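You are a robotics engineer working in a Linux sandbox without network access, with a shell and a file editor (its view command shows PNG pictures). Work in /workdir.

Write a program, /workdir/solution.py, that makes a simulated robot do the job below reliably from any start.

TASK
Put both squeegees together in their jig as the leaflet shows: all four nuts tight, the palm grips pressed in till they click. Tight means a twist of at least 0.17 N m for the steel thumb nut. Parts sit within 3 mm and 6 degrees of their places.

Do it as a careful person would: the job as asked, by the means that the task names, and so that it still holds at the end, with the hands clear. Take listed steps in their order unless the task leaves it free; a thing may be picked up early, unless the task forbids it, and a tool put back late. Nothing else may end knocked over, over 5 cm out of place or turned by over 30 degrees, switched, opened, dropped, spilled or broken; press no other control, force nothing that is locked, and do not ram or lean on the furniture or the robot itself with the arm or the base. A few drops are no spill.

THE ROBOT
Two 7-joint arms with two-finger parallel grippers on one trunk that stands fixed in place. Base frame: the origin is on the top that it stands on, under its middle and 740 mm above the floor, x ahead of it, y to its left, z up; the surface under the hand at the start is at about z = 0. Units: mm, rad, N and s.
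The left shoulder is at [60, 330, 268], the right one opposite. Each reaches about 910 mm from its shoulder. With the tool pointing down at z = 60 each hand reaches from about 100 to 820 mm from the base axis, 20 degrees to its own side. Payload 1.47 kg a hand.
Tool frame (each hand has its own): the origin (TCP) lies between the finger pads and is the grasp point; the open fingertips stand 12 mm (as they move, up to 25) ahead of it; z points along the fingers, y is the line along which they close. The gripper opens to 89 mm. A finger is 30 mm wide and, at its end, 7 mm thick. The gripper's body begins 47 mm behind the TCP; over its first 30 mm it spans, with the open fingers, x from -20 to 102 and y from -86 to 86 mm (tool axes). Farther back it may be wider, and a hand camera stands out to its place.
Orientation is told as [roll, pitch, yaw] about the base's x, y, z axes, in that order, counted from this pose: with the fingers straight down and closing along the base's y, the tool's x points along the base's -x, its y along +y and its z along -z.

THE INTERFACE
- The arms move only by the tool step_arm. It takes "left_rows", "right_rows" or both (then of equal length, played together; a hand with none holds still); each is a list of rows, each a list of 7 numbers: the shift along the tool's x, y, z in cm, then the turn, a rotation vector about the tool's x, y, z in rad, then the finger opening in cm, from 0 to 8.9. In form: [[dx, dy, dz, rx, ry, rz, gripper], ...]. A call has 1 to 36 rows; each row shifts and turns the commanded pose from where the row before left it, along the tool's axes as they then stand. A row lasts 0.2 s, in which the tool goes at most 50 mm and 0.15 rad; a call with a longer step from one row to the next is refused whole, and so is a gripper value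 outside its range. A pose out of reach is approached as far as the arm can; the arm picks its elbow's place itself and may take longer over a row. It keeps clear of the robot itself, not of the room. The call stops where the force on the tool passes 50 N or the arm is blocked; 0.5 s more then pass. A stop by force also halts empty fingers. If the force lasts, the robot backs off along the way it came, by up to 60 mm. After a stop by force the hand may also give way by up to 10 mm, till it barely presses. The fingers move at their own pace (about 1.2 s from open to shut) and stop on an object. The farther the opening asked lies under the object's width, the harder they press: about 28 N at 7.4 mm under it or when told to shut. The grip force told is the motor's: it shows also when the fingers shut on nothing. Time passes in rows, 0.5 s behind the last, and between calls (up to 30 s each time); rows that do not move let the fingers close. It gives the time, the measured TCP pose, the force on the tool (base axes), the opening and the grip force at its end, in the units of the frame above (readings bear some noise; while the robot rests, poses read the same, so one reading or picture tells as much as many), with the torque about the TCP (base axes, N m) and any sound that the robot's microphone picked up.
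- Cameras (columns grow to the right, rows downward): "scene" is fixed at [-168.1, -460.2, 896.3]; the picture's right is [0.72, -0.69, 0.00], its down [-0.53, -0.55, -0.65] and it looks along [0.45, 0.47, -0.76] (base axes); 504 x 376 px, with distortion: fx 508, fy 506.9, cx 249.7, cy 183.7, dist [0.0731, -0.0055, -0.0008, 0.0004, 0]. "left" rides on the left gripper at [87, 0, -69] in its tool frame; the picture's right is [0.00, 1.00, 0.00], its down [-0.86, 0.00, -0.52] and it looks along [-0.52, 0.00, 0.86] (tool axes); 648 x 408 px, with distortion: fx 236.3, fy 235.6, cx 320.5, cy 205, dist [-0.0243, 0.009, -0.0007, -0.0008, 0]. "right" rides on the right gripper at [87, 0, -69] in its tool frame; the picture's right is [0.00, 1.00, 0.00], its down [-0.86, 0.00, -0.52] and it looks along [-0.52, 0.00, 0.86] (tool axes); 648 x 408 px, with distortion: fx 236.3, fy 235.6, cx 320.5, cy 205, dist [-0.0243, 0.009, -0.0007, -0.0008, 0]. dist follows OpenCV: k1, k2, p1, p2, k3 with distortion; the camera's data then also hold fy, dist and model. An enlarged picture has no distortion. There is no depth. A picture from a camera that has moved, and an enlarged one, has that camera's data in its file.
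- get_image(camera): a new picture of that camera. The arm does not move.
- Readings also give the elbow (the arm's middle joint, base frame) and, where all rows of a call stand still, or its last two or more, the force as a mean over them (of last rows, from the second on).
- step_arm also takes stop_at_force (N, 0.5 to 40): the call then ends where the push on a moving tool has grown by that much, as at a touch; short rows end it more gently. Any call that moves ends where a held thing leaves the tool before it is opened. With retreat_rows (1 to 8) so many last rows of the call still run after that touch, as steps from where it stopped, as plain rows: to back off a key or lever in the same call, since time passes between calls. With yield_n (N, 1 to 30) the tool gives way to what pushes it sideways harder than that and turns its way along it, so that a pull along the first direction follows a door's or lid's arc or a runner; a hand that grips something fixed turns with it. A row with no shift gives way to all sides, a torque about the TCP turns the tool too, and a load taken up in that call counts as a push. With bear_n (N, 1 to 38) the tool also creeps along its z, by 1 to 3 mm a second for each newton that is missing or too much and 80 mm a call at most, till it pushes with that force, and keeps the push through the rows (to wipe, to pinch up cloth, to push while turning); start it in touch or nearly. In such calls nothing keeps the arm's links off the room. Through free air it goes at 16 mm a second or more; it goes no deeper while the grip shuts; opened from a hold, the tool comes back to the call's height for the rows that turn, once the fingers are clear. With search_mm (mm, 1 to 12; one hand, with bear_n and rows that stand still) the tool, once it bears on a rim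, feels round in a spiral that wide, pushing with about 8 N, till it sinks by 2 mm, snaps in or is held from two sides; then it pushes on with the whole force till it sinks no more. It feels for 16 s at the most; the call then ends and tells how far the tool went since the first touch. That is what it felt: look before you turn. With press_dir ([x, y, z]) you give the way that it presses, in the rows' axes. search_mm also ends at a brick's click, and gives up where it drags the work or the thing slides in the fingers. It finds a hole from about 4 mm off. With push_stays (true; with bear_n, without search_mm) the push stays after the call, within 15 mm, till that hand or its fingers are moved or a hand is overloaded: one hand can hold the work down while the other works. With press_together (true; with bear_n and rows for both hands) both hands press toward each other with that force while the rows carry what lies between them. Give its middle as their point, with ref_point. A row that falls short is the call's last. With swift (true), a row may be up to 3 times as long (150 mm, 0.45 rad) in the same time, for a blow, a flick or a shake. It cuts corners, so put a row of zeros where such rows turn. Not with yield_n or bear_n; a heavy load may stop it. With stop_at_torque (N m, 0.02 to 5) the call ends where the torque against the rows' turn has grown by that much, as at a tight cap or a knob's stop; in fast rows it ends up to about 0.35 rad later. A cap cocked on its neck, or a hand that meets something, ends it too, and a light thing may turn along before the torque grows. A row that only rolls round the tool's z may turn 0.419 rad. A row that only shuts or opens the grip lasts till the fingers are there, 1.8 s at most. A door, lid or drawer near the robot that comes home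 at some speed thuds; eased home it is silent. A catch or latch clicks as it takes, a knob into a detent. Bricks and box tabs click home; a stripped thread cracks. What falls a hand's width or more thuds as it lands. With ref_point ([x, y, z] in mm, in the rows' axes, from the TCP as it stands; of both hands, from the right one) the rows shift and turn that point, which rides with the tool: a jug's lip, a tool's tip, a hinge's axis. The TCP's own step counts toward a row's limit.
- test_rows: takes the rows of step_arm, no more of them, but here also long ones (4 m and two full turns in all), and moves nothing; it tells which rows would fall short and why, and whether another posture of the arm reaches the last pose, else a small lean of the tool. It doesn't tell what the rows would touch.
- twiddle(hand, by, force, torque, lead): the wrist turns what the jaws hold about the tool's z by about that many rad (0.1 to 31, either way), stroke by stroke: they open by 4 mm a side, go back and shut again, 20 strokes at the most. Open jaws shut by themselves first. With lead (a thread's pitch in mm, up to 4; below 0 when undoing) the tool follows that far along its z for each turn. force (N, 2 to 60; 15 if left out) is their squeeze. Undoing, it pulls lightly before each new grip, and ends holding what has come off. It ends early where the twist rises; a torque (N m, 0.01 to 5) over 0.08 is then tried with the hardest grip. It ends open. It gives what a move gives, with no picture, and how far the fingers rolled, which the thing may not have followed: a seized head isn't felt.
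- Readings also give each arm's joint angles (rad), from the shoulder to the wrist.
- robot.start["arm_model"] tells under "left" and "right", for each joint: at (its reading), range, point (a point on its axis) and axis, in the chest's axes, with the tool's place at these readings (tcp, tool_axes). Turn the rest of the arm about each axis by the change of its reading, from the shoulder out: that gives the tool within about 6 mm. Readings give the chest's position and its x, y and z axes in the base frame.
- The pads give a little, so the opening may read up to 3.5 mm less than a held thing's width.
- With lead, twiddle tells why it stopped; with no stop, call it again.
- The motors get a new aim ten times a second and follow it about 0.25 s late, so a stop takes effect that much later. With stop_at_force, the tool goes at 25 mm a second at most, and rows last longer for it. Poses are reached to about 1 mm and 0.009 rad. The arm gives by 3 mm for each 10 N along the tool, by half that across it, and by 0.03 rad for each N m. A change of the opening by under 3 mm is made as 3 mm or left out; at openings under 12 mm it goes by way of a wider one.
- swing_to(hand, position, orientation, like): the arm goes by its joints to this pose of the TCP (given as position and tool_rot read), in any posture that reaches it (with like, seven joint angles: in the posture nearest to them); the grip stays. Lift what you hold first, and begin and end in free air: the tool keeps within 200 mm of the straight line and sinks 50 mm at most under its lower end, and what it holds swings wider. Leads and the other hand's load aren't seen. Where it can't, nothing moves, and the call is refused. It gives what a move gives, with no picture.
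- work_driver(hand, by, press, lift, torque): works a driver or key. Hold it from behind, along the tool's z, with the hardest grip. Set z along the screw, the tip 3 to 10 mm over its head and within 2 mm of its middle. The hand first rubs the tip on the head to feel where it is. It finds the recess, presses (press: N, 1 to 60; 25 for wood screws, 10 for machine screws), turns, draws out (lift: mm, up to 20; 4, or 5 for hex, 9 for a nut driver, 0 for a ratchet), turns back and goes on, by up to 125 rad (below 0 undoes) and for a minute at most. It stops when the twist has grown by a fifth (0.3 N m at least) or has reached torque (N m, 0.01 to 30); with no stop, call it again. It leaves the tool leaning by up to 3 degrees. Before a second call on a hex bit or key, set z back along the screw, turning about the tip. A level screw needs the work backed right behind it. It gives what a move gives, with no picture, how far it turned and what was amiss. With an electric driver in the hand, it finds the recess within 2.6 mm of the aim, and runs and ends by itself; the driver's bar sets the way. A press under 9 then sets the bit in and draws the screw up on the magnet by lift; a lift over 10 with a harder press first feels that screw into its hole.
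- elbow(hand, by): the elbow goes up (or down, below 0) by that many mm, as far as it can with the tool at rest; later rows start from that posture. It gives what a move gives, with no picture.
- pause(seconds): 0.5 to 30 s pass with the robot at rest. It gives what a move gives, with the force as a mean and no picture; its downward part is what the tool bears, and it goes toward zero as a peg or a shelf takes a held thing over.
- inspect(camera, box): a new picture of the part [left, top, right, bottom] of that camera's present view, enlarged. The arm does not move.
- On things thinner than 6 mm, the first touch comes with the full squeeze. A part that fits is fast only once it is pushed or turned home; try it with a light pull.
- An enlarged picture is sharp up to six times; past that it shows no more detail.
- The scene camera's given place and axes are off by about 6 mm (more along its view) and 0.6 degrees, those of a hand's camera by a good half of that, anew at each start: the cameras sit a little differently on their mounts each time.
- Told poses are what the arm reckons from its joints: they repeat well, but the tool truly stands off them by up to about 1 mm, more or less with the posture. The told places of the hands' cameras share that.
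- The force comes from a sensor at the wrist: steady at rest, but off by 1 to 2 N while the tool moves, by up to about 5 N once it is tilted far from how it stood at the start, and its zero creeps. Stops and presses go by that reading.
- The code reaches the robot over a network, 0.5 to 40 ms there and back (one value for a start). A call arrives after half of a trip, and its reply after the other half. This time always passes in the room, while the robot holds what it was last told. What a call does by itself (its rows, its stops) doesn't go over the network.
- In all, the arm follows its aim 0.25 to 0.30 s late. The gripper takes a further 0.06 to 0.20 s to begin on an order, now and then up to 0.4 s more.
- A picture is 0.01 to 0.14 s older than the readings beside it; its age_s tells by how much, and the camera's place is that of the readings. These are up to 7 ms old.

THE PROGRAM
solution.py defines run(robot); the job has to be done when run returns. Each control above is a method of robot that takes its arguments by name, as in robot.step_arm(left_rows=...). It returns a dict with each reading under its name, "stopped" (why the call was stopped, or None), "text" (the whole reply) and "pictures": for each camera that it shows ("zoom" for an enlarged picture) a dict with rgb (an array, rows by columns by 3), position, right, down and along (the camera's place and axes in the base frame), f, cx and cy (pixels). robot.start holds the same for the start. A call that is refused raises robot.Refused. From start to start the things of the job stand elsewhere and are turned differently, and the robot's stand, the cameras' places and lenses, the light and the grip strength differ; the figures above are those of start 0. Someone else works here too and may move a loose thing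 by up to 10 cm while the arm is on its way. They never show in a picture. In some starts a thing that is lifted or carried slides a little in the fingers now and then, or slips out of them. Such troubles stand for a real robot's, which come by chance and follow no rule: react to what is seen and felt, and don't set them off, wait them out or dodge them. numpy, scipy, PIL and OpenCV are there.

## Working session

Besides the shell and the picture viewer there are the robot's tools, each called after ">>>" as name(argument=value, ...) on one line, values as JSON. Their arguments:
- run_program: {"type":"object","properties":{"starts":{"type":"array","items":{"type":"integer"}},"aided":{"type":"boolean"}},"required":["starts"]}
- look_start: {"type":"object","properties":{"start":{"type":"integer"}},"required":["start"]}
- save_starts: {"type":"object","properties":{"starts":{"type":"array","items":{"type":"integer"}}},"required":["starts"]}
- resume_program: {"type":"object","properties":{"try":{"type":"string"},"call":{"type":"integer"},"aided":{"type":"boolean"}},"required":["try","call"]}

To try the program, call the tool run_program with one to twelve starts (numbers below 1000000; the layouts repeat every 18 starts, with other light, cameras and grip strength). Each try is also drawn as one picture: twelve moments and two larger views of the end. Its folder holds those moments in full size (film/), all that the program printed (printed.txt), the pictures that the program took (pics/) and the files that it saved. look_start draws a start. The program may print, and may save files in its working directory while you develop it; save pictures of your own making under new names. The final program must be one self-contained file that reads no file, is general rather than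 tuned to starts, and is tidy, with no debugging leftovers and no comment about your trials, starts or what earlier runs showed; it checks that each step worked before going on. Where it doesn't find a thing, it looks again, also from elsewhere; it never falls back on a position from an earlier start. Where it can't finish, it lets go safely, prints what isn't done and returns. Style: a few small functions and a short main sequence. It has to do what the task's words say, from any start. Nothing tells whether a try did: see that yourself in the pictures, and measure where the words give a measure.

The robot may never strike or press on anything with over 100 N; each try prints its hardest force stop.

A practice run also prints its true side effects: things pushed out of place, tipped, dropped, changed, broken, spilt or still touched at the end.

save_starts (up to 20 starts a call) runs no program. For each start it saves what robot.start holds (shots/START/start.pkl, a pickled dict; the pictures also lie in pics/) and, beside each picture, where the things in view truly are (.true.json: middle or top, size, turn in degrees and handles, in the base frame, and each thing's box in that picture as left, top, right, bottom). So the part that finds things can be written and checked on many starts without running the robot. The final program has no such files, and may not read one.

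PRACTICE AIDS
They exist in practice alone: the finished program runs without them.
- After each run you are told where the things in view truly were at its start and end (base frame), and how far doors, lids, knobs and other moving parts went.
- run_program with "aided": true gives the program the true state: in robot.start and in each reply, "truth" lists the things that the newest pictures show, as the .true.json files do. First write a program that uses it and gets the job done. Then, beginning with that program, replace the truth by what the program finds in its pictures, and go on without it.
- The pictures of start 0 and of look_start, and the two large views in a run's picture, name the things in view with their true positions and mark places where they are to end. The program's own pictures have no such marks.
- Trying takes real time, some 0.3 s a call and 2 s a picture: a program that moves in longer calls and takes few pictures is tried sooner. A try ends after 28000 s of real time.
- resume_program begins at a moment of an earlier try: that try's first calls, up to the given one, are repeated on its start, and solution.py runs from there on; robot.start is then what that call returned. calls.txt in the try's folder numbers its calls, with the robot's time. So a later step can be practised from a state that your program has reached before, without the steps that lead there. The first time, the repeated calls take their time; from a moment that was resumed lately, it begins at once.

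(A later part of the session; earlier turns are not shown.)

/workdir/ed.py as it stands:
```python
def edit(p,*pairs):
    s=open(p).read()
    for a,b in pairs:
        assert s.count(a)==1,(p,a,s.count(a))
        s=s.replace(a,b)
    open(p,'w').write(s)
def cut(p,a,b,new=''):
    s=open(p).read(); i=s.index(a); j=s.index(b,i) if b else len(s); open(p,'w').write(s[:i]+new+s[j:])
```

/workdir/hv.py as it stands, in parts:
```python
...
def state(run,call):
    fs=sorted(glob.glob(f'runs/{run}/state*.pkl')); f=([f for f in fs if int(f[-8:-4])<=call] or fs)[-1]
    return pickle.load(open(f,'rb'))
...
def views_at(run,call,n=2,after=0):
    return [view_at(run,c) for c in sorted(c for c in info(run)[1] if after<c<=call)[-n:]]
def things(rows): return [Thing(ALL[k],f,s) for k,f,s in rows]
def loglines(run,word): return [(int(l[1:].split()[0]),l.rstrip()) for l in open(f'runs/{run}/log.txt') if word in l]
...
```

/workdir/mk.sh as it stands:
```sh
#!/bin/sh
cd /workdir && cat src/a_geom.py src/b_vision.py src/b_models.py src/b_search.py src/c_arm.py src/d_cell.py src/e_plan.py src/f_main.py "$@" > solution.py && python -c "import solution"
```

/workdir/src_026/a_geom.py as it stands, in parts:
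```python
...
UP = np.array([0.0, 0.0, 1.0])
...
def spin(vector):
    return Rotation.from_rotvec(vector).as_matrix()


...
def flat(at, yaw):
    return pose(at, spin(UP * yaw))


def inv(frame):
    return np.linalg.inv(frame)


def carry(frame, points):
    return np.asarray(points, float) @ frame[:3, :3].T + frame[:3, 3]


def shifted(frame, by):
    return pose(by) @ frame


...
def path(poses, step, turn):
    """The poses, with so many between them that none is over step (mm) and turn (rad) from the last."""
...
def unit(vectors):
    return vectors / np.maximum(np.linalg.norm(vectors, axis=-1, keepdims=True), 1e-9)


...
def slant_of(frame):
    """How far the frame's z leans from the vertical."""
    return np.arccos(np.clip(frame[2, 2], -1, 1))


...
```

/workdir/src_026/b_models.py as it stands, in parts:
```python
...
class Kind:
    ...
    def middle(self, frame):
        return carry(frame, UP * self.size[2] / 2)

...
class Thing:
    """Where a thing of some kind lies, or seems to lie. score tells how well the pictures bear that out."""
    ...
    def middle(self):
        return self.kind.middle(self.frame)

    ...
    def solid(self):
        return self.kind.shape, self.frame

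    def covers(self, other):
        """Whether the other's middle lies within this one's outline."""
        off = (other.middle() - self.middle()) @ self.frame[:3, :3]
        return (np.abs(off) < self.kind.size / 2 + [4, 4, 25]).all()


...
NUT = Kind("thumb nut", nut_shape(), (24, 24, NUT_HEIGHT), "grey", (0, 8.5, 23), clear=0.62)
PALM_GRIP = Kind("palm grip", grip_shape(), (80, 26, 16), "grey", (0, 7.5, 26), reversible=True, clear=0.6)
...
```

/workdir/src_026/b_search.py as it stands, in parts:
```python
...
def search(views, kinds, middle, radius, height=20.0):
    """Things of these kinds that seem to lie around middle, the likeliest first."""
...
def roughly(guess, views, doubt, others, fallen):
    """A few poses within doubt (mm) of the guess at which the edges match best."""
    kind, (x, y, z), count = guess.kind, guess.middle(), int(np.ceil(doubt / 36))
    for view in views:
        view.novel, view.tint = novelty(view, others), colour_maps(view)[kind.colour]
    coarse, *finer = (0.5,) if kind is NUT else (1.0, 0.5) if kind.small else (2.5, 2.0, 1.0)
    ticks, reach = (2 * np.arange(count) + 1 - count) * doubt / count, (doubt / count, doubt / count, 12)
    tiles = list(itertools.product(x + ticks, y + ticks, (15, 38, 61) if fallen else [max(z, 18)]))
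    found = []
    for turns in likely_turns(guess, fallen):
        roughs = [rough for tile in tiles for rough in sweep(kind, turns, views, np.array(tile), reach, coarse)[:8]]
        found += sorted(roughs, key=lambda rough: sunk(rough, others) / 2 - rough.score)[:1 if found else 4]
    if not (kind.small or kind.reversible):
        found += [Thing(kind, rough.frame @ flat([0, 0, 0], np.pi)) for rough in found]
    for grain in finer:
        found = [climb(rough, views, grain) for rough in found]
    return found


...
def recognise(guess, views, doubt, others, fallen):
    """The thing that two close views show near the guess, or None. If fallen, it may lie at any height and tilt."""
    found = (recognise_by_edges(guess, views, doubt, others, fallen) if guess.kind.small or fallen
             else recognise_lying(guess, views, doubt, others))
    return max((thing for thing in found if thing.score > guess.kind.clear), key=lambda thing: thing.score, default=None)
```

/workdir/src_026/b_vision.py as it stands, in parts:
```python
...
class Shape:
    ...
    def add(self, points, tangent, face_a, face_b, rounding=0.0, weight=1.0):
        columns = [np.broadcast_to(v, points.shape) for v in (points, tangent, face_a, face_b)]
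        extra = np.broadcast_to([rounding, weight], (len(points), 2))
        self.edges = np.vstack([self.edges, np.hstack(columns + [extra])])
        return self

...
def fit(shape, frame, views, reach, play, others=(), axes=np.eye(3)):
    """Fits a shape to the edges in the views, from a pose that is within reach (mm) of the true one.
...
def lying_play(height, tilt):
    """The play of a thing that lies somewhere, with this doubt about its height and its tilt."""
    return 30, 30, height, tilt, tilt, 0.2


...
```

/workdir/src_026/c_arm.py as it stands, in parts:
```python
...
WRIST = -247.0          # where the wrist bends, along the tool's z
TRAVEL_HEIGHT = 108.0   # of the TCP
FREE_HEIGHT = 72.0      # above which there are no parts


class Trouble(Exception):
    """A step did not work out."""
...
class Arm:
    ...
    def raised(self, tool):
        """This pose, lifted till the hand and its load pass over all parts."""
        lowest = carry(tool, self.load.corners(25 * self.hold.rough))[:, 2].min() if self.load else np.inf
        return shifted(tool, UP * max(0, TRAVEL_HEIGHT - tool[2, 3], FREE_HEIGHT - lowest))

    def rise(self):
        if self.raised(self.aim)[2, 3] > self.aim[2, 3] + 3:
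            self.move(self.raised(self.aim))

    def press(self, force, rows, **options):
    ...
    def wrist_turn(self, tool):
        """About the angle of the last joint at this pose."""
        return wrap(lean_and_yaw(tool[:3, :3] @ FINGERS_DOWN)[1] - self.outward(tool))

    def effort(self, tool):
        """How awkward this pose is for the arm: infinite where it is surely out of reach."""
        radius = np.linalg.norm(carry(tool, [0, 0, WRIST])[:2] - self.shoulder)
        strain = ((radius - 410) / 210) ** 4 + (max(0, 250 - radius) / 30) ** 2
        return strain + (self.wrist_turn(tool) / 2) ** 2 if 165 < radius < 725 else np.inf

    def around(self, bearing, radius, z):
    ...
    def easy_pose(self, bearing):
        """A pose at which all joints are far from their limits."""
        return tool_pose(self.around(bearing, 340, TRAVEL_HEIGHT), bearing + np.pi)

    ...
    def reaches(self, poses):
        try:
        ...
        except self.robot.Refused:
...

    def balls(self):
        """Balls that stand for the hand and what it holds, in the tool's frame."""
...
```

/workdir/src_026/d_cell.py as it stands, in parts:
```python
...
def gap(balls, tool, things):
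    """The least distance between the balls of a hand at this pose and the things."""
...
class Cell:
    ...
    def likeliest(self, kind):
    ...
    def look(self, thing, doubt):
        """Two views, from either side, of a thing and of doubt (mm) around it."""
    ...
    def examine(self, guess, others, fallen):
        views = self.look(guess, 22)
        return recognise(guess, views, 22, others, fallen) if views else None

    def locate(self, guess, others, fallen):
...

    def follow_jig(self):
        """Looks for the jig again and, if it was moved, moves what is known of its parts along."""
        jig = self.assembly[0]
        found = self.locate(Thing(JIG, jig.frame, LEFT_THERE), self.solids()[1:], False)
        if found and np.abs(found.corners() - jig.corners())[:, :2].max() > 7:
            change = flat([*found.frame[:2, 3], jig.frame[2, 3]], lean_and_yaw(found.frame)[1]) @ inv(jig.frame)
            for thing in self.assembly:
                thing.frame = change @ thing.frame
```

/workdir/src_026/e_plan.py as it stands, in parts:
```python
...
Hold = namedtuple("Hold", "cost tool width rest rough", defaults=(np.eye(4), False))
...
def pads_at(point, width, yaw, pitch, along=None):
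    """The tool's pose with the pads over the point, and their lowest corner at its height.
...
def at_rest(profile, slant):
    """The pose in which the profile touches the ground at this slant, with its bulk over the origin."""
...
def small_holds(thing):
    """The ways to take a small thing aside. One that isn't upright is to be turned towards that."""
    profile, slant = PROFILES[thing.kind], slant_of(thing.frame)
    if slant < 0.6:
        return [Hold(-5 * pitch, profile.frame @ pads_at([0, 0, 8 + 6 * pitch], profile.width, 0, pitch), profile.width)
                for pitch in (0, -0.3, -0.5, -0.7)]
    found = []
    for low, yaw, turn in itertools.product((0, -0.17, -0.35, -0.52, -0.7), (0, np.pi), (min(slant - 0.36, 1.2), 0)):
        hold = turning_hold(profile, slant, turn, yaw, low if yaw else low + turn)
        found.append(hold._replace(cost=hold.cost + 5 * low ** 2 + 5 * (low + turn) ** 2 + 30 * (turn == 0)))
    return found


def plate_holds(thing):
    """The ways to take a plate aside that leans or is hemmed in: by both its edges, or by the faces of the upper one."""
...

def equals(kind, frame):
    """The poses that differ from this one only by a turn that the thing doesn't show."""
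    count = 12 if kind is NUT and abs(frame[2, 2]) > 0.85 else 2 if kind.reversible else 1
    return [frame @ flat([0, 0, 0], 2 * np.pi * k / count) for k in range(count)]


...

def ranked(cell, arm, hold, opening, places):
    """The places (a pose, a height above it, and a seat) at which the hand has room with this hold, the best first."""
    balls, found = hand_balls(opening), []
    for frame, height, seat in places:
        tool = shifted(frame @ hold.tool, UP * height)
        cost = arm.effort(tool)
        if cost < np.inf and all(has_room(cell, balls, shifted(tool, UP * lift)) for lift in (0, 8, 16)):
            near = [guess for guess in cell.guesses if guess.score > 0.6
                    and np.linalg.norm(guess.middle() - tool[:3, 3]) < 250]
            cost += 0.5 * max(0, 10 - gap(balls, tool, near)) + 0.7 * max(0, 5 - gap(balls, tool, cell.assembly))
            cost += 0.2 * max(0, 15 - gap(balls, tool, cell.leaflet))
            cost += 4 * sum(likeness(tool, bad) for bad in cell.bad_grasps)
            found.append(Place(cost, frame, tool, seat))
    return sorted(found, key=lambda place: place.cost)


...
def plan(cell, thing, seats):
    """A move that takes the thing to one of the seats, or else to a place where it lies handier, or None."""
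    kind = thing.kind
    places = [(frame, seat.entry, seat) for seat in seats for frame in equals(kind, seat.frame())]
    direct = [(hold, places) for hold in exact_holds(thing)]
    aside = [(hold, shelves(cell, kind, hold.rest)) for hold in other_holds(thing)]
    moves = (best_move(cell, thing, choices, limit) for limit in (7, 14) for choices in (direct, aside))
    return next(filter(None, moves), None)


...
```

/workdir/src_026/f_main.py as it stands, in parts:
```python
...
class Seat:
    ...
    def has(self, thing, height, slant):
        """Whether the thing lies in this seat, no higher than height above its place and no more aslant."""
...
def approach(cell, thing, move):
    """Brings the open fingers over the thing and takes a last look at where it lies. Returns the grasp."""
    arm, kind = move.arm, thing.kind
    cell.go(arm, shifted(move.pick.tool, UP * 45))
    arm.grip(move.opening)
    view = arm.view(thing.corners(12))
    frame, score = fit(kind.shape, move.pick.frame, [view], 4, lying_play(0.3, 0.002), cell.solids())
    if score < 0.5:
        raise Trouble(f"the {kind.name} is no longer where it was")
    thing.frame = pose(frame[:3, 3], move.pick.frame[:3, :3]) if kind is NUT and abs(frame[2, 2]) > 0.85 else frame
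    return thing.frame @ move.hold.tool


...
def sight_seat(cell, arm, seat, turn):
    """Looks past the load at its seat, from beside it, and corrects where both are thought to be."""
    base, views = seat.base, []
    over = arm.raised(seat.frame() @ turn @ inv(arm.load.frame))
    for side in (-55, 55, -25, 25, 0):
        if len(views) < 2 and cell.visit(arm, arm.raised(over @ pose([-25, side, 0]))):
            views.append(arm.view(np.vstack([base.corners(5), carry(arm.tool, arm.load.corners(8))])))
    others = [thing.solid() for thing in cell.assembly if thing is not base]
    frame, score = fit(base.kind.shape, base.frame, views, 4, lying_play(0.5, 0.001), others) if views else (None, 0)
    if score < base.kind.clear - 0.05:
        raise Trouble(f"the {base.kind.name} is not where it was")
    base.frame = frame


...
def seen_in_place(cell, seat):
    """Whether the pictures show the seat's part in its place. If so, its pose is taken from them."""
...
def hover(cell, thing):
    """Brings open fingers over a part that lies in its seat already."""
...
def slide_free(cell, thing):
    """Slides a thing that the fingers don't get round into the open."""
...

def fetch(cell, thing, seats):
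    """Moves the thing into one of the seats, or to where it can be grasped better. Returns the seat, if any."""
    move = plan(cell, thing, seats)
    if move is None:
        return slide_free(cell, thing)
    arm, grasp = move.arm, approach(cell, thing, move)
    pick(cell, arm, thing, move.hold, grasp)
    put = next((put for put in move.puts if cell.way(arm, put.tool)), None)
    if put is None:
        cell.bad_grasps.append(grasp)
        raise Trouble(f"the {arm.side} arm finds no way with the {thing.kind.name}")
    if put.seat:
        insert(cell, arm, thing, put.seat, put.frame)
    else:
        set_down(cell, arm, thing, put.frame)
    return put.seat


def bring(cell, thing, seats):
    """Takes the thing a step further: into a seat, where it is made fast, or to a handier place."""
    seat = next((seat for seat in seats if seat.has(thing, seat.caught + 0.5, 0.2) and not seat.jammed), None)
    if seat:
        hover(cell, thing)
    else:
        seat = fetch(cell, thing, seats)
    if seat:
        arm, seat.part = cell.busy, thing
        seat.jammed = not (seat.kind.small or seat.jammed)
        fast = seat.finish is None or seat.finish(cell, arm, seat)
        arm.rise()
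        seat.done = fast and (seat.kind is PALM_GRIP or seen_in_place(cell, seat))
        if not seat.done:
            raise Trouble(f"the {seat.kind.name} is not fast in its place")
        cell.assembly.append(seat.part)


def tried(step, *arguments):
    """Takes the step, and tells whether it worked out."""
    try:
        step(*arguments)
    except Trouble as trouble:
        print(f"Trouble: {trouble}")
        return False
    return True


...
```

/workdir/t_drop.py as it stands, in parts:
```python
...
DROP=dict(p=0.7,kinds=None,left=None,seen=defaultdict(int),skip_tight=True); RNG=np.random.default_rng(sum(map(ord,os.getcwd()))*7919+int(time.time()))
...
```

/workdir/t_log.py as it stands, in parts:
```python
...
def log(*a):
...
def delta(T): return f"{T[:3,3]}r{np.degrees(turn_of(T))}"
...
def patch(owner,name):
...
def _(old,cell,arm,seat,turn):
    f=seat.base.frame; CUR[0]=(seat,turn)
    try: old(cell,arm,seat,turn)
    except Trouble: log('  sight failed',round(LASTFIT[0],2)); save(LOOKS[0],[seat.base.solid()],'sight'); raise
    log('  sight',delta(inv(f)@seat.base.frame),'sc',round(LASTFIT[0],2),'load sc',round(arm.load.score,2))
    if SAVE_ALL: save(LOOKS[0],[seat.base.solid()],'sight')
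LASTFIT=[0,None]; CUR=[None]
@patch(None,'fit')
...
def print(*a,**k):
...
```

View /workdir/v/m1.png

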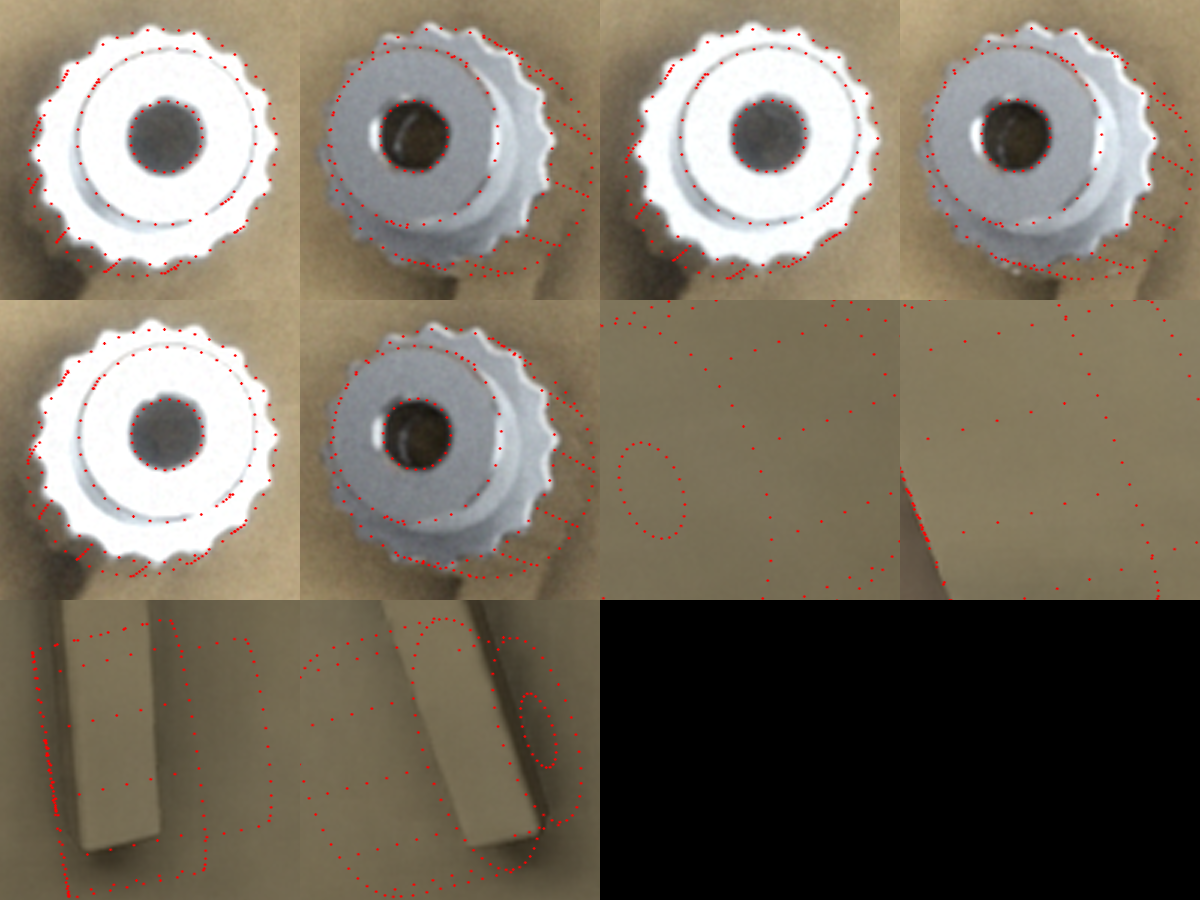

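```bash
cd /workdir && cat ed.py && cat > e1.py <<'E'
from ed import *
edit('src/b_search.py',
 ('''    coarse, *finer = (0.5,) if kind is NUT else''','''    coarse, *finer = (0.5, 0.5) if kind is NUT else'''))
edit('src/c_arm.py',
 ('''FREE_HEIGHT = 72.0      # above which there are no parts
''','''FREE_HEIGHT = 72.0      # above which there are no parts
FOOT = 76.0             # the radius that a hand has to keep from each arm's first axis
'''),
 ('''        if self.raised(self.aim)[2, 3] > self.aim[2, 3] + 3:
            self.move(self.raised(self.aim))
''','''        """Lifts the hand over all parts: straight up or, where the robot itself is in the way, aslant."""
        home = unit(self.easy_pose(0)[:3, 3] - self.aim[:3, 3]) * [1, 1, 0]
        for reach, turn in [(0, 0), *itertools.product((50, 100), (0, -0.8, 0.8, -1.6, 1.6))]:
            goal = self.raised(shifted(self.aim, reach * spin(UP * turn) @ home))
            if goal[2, 3] > self.aim[2, 3] + 3 and (reach == 0 or self.reaches([goal])):
                self.move(goal)
'''),
 ('''        radius = np.linalg.norm(carry(tool, [0, 0, WRIST])[:2] - self.shoulder)
        strain = ((radius - 410) / 210) ** 4 + (max(0, 250 - radius) / 30) ** 2
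        return strain + (self.wrist_turn(tool) / 2) ** 2 if 165 < radius < 725 else np.inf
''','''        radius, apart = np.linalg.norm(carry(tool, [0, 0, WRIST])[:2] - self.shoulder * [[1, 1], [1, -1]], axis=1)
        strain = ((radius - 410) / 210) ** 4 + (max(0, 250 - radius) / 30) ** 2 + (max(0, 240 - apart) / 15) ** 2
        return strain + (self.wrist_turn(tool) / 2) ** 2 if 165 < radius < 725 and apart > 145 else np.inf
'''))
edit('src/d_cell.py',
 ('''        return recognise(guess, views, 22, others, fallen) if views else None
''','''        thing = recognise(guess, views, 22, others, fallen) if views else None
        ribs = thing and thing.kind is NUT and any(grip.covers(thing) and grip.score > 0.75
                                                   for grip in self.likeliest(PALM_GRIP))
        return None if ribs else thing
'''),
 ('''    def follow_jig(self):''','''    def correct(self, base, views, screens=()):
        """Takes the exact pose of the jig or a holder from the views. Tells whether they show it."""
        others = [*screens, *(thing.solid() for thing in self.assembly if thing is not base)]
        fits = [fit(base.kind.shape, base.frame, views, reach, lying_play(0.5, 0.001), others)
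                for reach in (1.5, 4) if views]
        frame, score = max(fits, key=lambda found: found[1], default=(None, 0))
        if score > base.kind.clear - 0.05:
            base.frame = frame
        return frame is base.frame

    def follow_jig(self):'''))
edit('src/e_plan.py',
 ('''        found.append(hold._replace(cost=hold.cost + 5 * low ** 2 + 5 * (low + turn) ** 2 + 30 * (turn == 0)))
    return found
''','''        found.append(hold._replace(cost=hold.cost + 5 * low ** 2 + 5 * (low + turn) ** 2 + 30 * (turn == 0)))
    rest = at_rest(profile, slant)
    return found + [Hold(45, inv(rest) @ pads_at([0, 0, 2.5], profile.width, yaw, -0.7), profile.width, rest, True)
                    for yaw in np.radians(range(0, 360, 15)) if thing.kind is NUT]
'''),
 ('''    count = 12 if kind is NUT and abs(frame[2, 2]) > 0.85 else 2 if kind.reversible else 1
''','''    count = 12 if kind is NUT and stands(frame) else 2 if kind.reversible else 1
'''),
 ('''def equals(kind, frame):''','''def stands(frame):
    """Whether a nut at this pose can be taken alike from all sides."""
    return not -0.99 < frame[2, 2] < 0.85


def equals(kind, frame):'''),
 ('''def ranked(cell''','''def foot_gap(cell, balls, tool):
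    """The least distance between the hand, without the wrist, and the arms' feet."""
    middles = carry(tool, balls[:-1, :3])[:, :2]
    return min((np.linalg.norm(middles - arm.shoulder, axis=1) - balls[:-1, 3]).min() for arm in cell.arms) - FOOT


def ranked(cell'''),
 ('''            cost += 0.2 * max(0, 15 - gap(balls, tool, cell.leaflet))
''','''            cost += 0.2 * max(0, 15 - gap(balls, tool, cell.leaflet)) + 0.3 * max(0, 10 - foot_gap(cell, balls, tool))
'''),
 ('''    kind = thing.kind
    places = [(frame, seat.entry''','''    kind = thing.kind
    if kind is NUT and stands(thing.frame):     # one of its grasps is to lie straight towards the nearer arm's foot
        x, y, _ = min((thing.middle() - [*arm.shoulder, 0] for arm in cell.arms), key=np.linalg.norm) @ thing.frame[:3, :3]
        thing.frame = thing.frame @ flat([0, 0, 0], np.arctan2(y, x))
    places = [(frame, seat.entry'''))
edit('src/f_main.py',
 ('''if kind is NUT and abs(frame[2, 2]) > 0.85 else frame''','''if kind is NUT and stands(frame) else frame'''),
 ('''    others = [thing.solid() for thing in cell.assembly if thing is not base]
    frame, score = fit(base.kind.shape, base.frame, views, 4, lying_play(0.5, 0.001), others) if views else (None, 0)
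    if score < base.kind.clear - 0.05:
        raise Trouble(f"the {base.kind.name} is not where it was")
    base.frame = frame
''','''    if not cell.correct(base, views):
        raise Trouble(f"the {base.kind.name} is not where it was")
'''),
 ('''def fetch(cell, thing, seats):
    """Moves the thing into one of the seats, or to where it can be grasped better. Returns the seat, if any."""
    move = plan(cell, thing, seats)
    if move is None:
        return slide_free(cell, thing)
''','''def fetch(cell, thing, move):
    """Moves the thing into a seat, or to where it can be grasped better. Returns the seat, if any."""
'''))
cut('src/f_main.py','def bring(cell','def tried(','''def seat_of(cell, thing, seats):
    """The seat that has caught the thing already, or None."""
    for seat in seats:
        if np.linalg.norm((thing.frame - seat.frame())[:2, 3]) < 10:
            cell.correct(seat.base, cell.look(seat.base, 5), [thing.solid()])
            return seat if seat.has(thing, seat.caught + 0.5, 0.2) else None
    return None


def make_fast(cell, thing, seat):
    """Pushes, screws or presses home the thing that the seat has caught, and checks it."""
    arm, seat.part = cell.busy, thing
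    seat.jammed = not (seat.kind.small or seat.jammed)
    fast = seat.finish is None or seat.finish(cell, arm, seat)
    arm.rise()
    seat.done = fast and (seat.kind is PALM_GRIP or seen_in_place(cell, seat))
    if not seat.done:
        raise Trouble(f"the {seat.kind.name} is not fast in its place")
    cell.assembly.append(seat.part)


def bring(cell, thing, seats):
    """Takes the thing a step further: into a seat, where it is made fast, or to a handier place."""
    seat = seat_of(cell, thing, seats)
    stays = seat and (not seat.jammed or seat.has(thing, 2.7, 0.04))
    move = None if stays else plan(cell, thing, seats)
    if move:
        seat = fetch(cell, thing, move)
    elif seat:
        hover(cell, thing)
    else:
        slide_free(cell, thing)
    if seat:
        make_fast(cell, thing, seat)


''')
edit('t_log.py',
 ("""    log('  sight',delta(inv(f)@seat.base.frame),'sc',round(LASTFIT[0],2)""","""    log('  sight',delta(inv(f)@seat.base.frame),'sc',round(LASTFIT[0],2)"""),
 ("""LASTFIT=[0,None]; CUR""","""@patch(None,'seat_of')
def _(old,cell,thing,seats):
    f=[s.base.frame for s in seats]; r=old(cell,thing,seats)
    for s,g in zip(seats,f):
        if s.base.frame is not g: log('  base corrected',delta(inv(g)@s.base.frame),'part',delta(inv(s.frame())@thing.frame),r is s)
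    return r
LASTFIT=[0,None]; CUR"""))
E
python e1.py && ./mk.sh t_log.py && sed -n '/^def bring/,/^def tried/p' src/f_main.py | head -30
```

```text
def edit(p,*pairs):
    s=open(p).read()
    for a,b in pairs:
        assert s.count(a)==1,(p,a,s.count(a))
        s=s.replace(a,b)
    open(p,'w').write(s)
def cut(p,a,b,new=''):
    s=open(p).read(); i=s.index(a); j=s.index(b,i) if b else len(s); open(p,'w').write(s[:i]+new+s[j:])
def bring(cell, thing, seats):
    """Takes the thing a step further: into a seat, where it is made fast, or to a handier place."""
    seat = seat_of(cell, thing, seats)
    stays = seat and (not seat.jammed or seat.has(thing, 2.7, 0.04))
    move = None if stays else plan(cell, thing, seats)
    if move:
        seat = fetch(cell, thing, move)
    elif seat:
        hover(cell, thing)
    else:
        slide_free(cell, thing)
    if seat:
        make_fast(cell, thing, seat)


def tried(step, *arguments):
```

```bash
cd /workdir && cat > n3.py <<'E'
import os,sys; os.environ['OMP_NUM_THREADS']='1'
from hv import *
import time
def tell(t): return f"{t.middle().round(1)} slant {np.degrees(slant_of(t.frame)):.0f} sc {t.score:.2f}" if t else None
n=0; T=0; seen=set()
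for run in sorted(d[5:] for d in glob.glob(f'runs/{sys.argv[1]}_*'))[int(sys.argv[2])::2]:
    if not os.path.exists(f'runs/{run}/log.txt'): continue
    for c,line in loglines(run,'examine thumb nut'):
        m=re.search(r'nut \[(.*?)\] ([\d.]+) \w+ -> (.*)',line); at=np.array(m[1].split(),float); sc=float(m[2])
        key=(run,tuple((at[:2]/30).round()),m[3][:4]=='None')
        if key in seen: continue
        seen.add(key)
        vs=views_at(run,c); others=[t.solid() for t in things(state(run,c)['assembly'])]
        if len(vs)<2: continue
        g=Thing(NUT,flat(at-[0,0,9],0),min(sc,1.9)); t0=time.time(); t=recognise(g,vs,22,others,sc>=1.9); T+=time.time()-t0; n+=1
        old=None if m[3].startswith('None') else np.array(re.match(r'\[(.*?)\]',m[3])[1].split(),float)
        same=(old is None and t is None) or (old is not None and t is not None and np.linalg.norm(t.frame[:3,3]-old)<0.8)
        if not same: print(run,c,at,sc,'old',m[3][:60],'| new',tell(t),t and t.frame[:3,3].round(1),flush=True)
print(n,T/n)
E
(python n3.py 026 0 > v/a.txt 2>&1 & python n3.py 026 1 > v/b.txt 2>&1; wait); cat v/a.txt v/b.txt
```

```text
026_start541 695 [ 390. -200.   17.] 2.0 old [ 389.8 -200.8    8.3] y120.0 sc 0.92 | new [ 389.5 -201.6   17.1] slant 0 sc 0.89 [ 389.5 -201.6    8.1]
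026_start541 804 [338. 442.  16.] 0.91 old None | new [336.2 441.8  21.6] slant 152 sc 0.78 [339.6 444.4  29.6]
026_start541 1075 [156. 634.  16.] 0.58 old [178.1 648.1  46.8] y-105.5 lean[ 60.7 -16.8] sc 0.67 | new [167.3 628.1  13.1] slant 63 sc 0.76 [169.6 635.8   9. ]
026_start541 1122 [166. 639.  33.] 1.9 old [178.4 647.1  44.4] y-105.7 lean[ 60.7 -17.1] sc 0.75 | new [170.2 641.   48.3] slant 63 sc 0.75 [172.5 648.7  44.2]
026_start548 628 [259. 326.  20.] 1.9 old [251.2 334.2  18.3] y-48.0 lean[66.9 60.2] sc 0.68 | new [258.2 327.5  19.4] slant 90 sc 0.71 [252.5 334.5  19.4]
63 1.7721741237337627
026_start547 680 [340. 312.  18.] 2.0 old [339.9 312.1   8.3] y-23.5 sc 0.84 | new [339.6 311.3  17. ] slant 0 sc 0.83 [339.6 311.3   8. ]
28 1.5115523934364319
```

```bash
cd /workdir && cat > t_opt.py <<'E'
DROP['p']={'holder':0.25,'rubber':0.5,'strip':0.5,'nut':0.45,'grip':0.6}; DROP['n']=1
E
./mk.sh t_log.py t_drop.py t_opt.py
```

```text
(no output)
```

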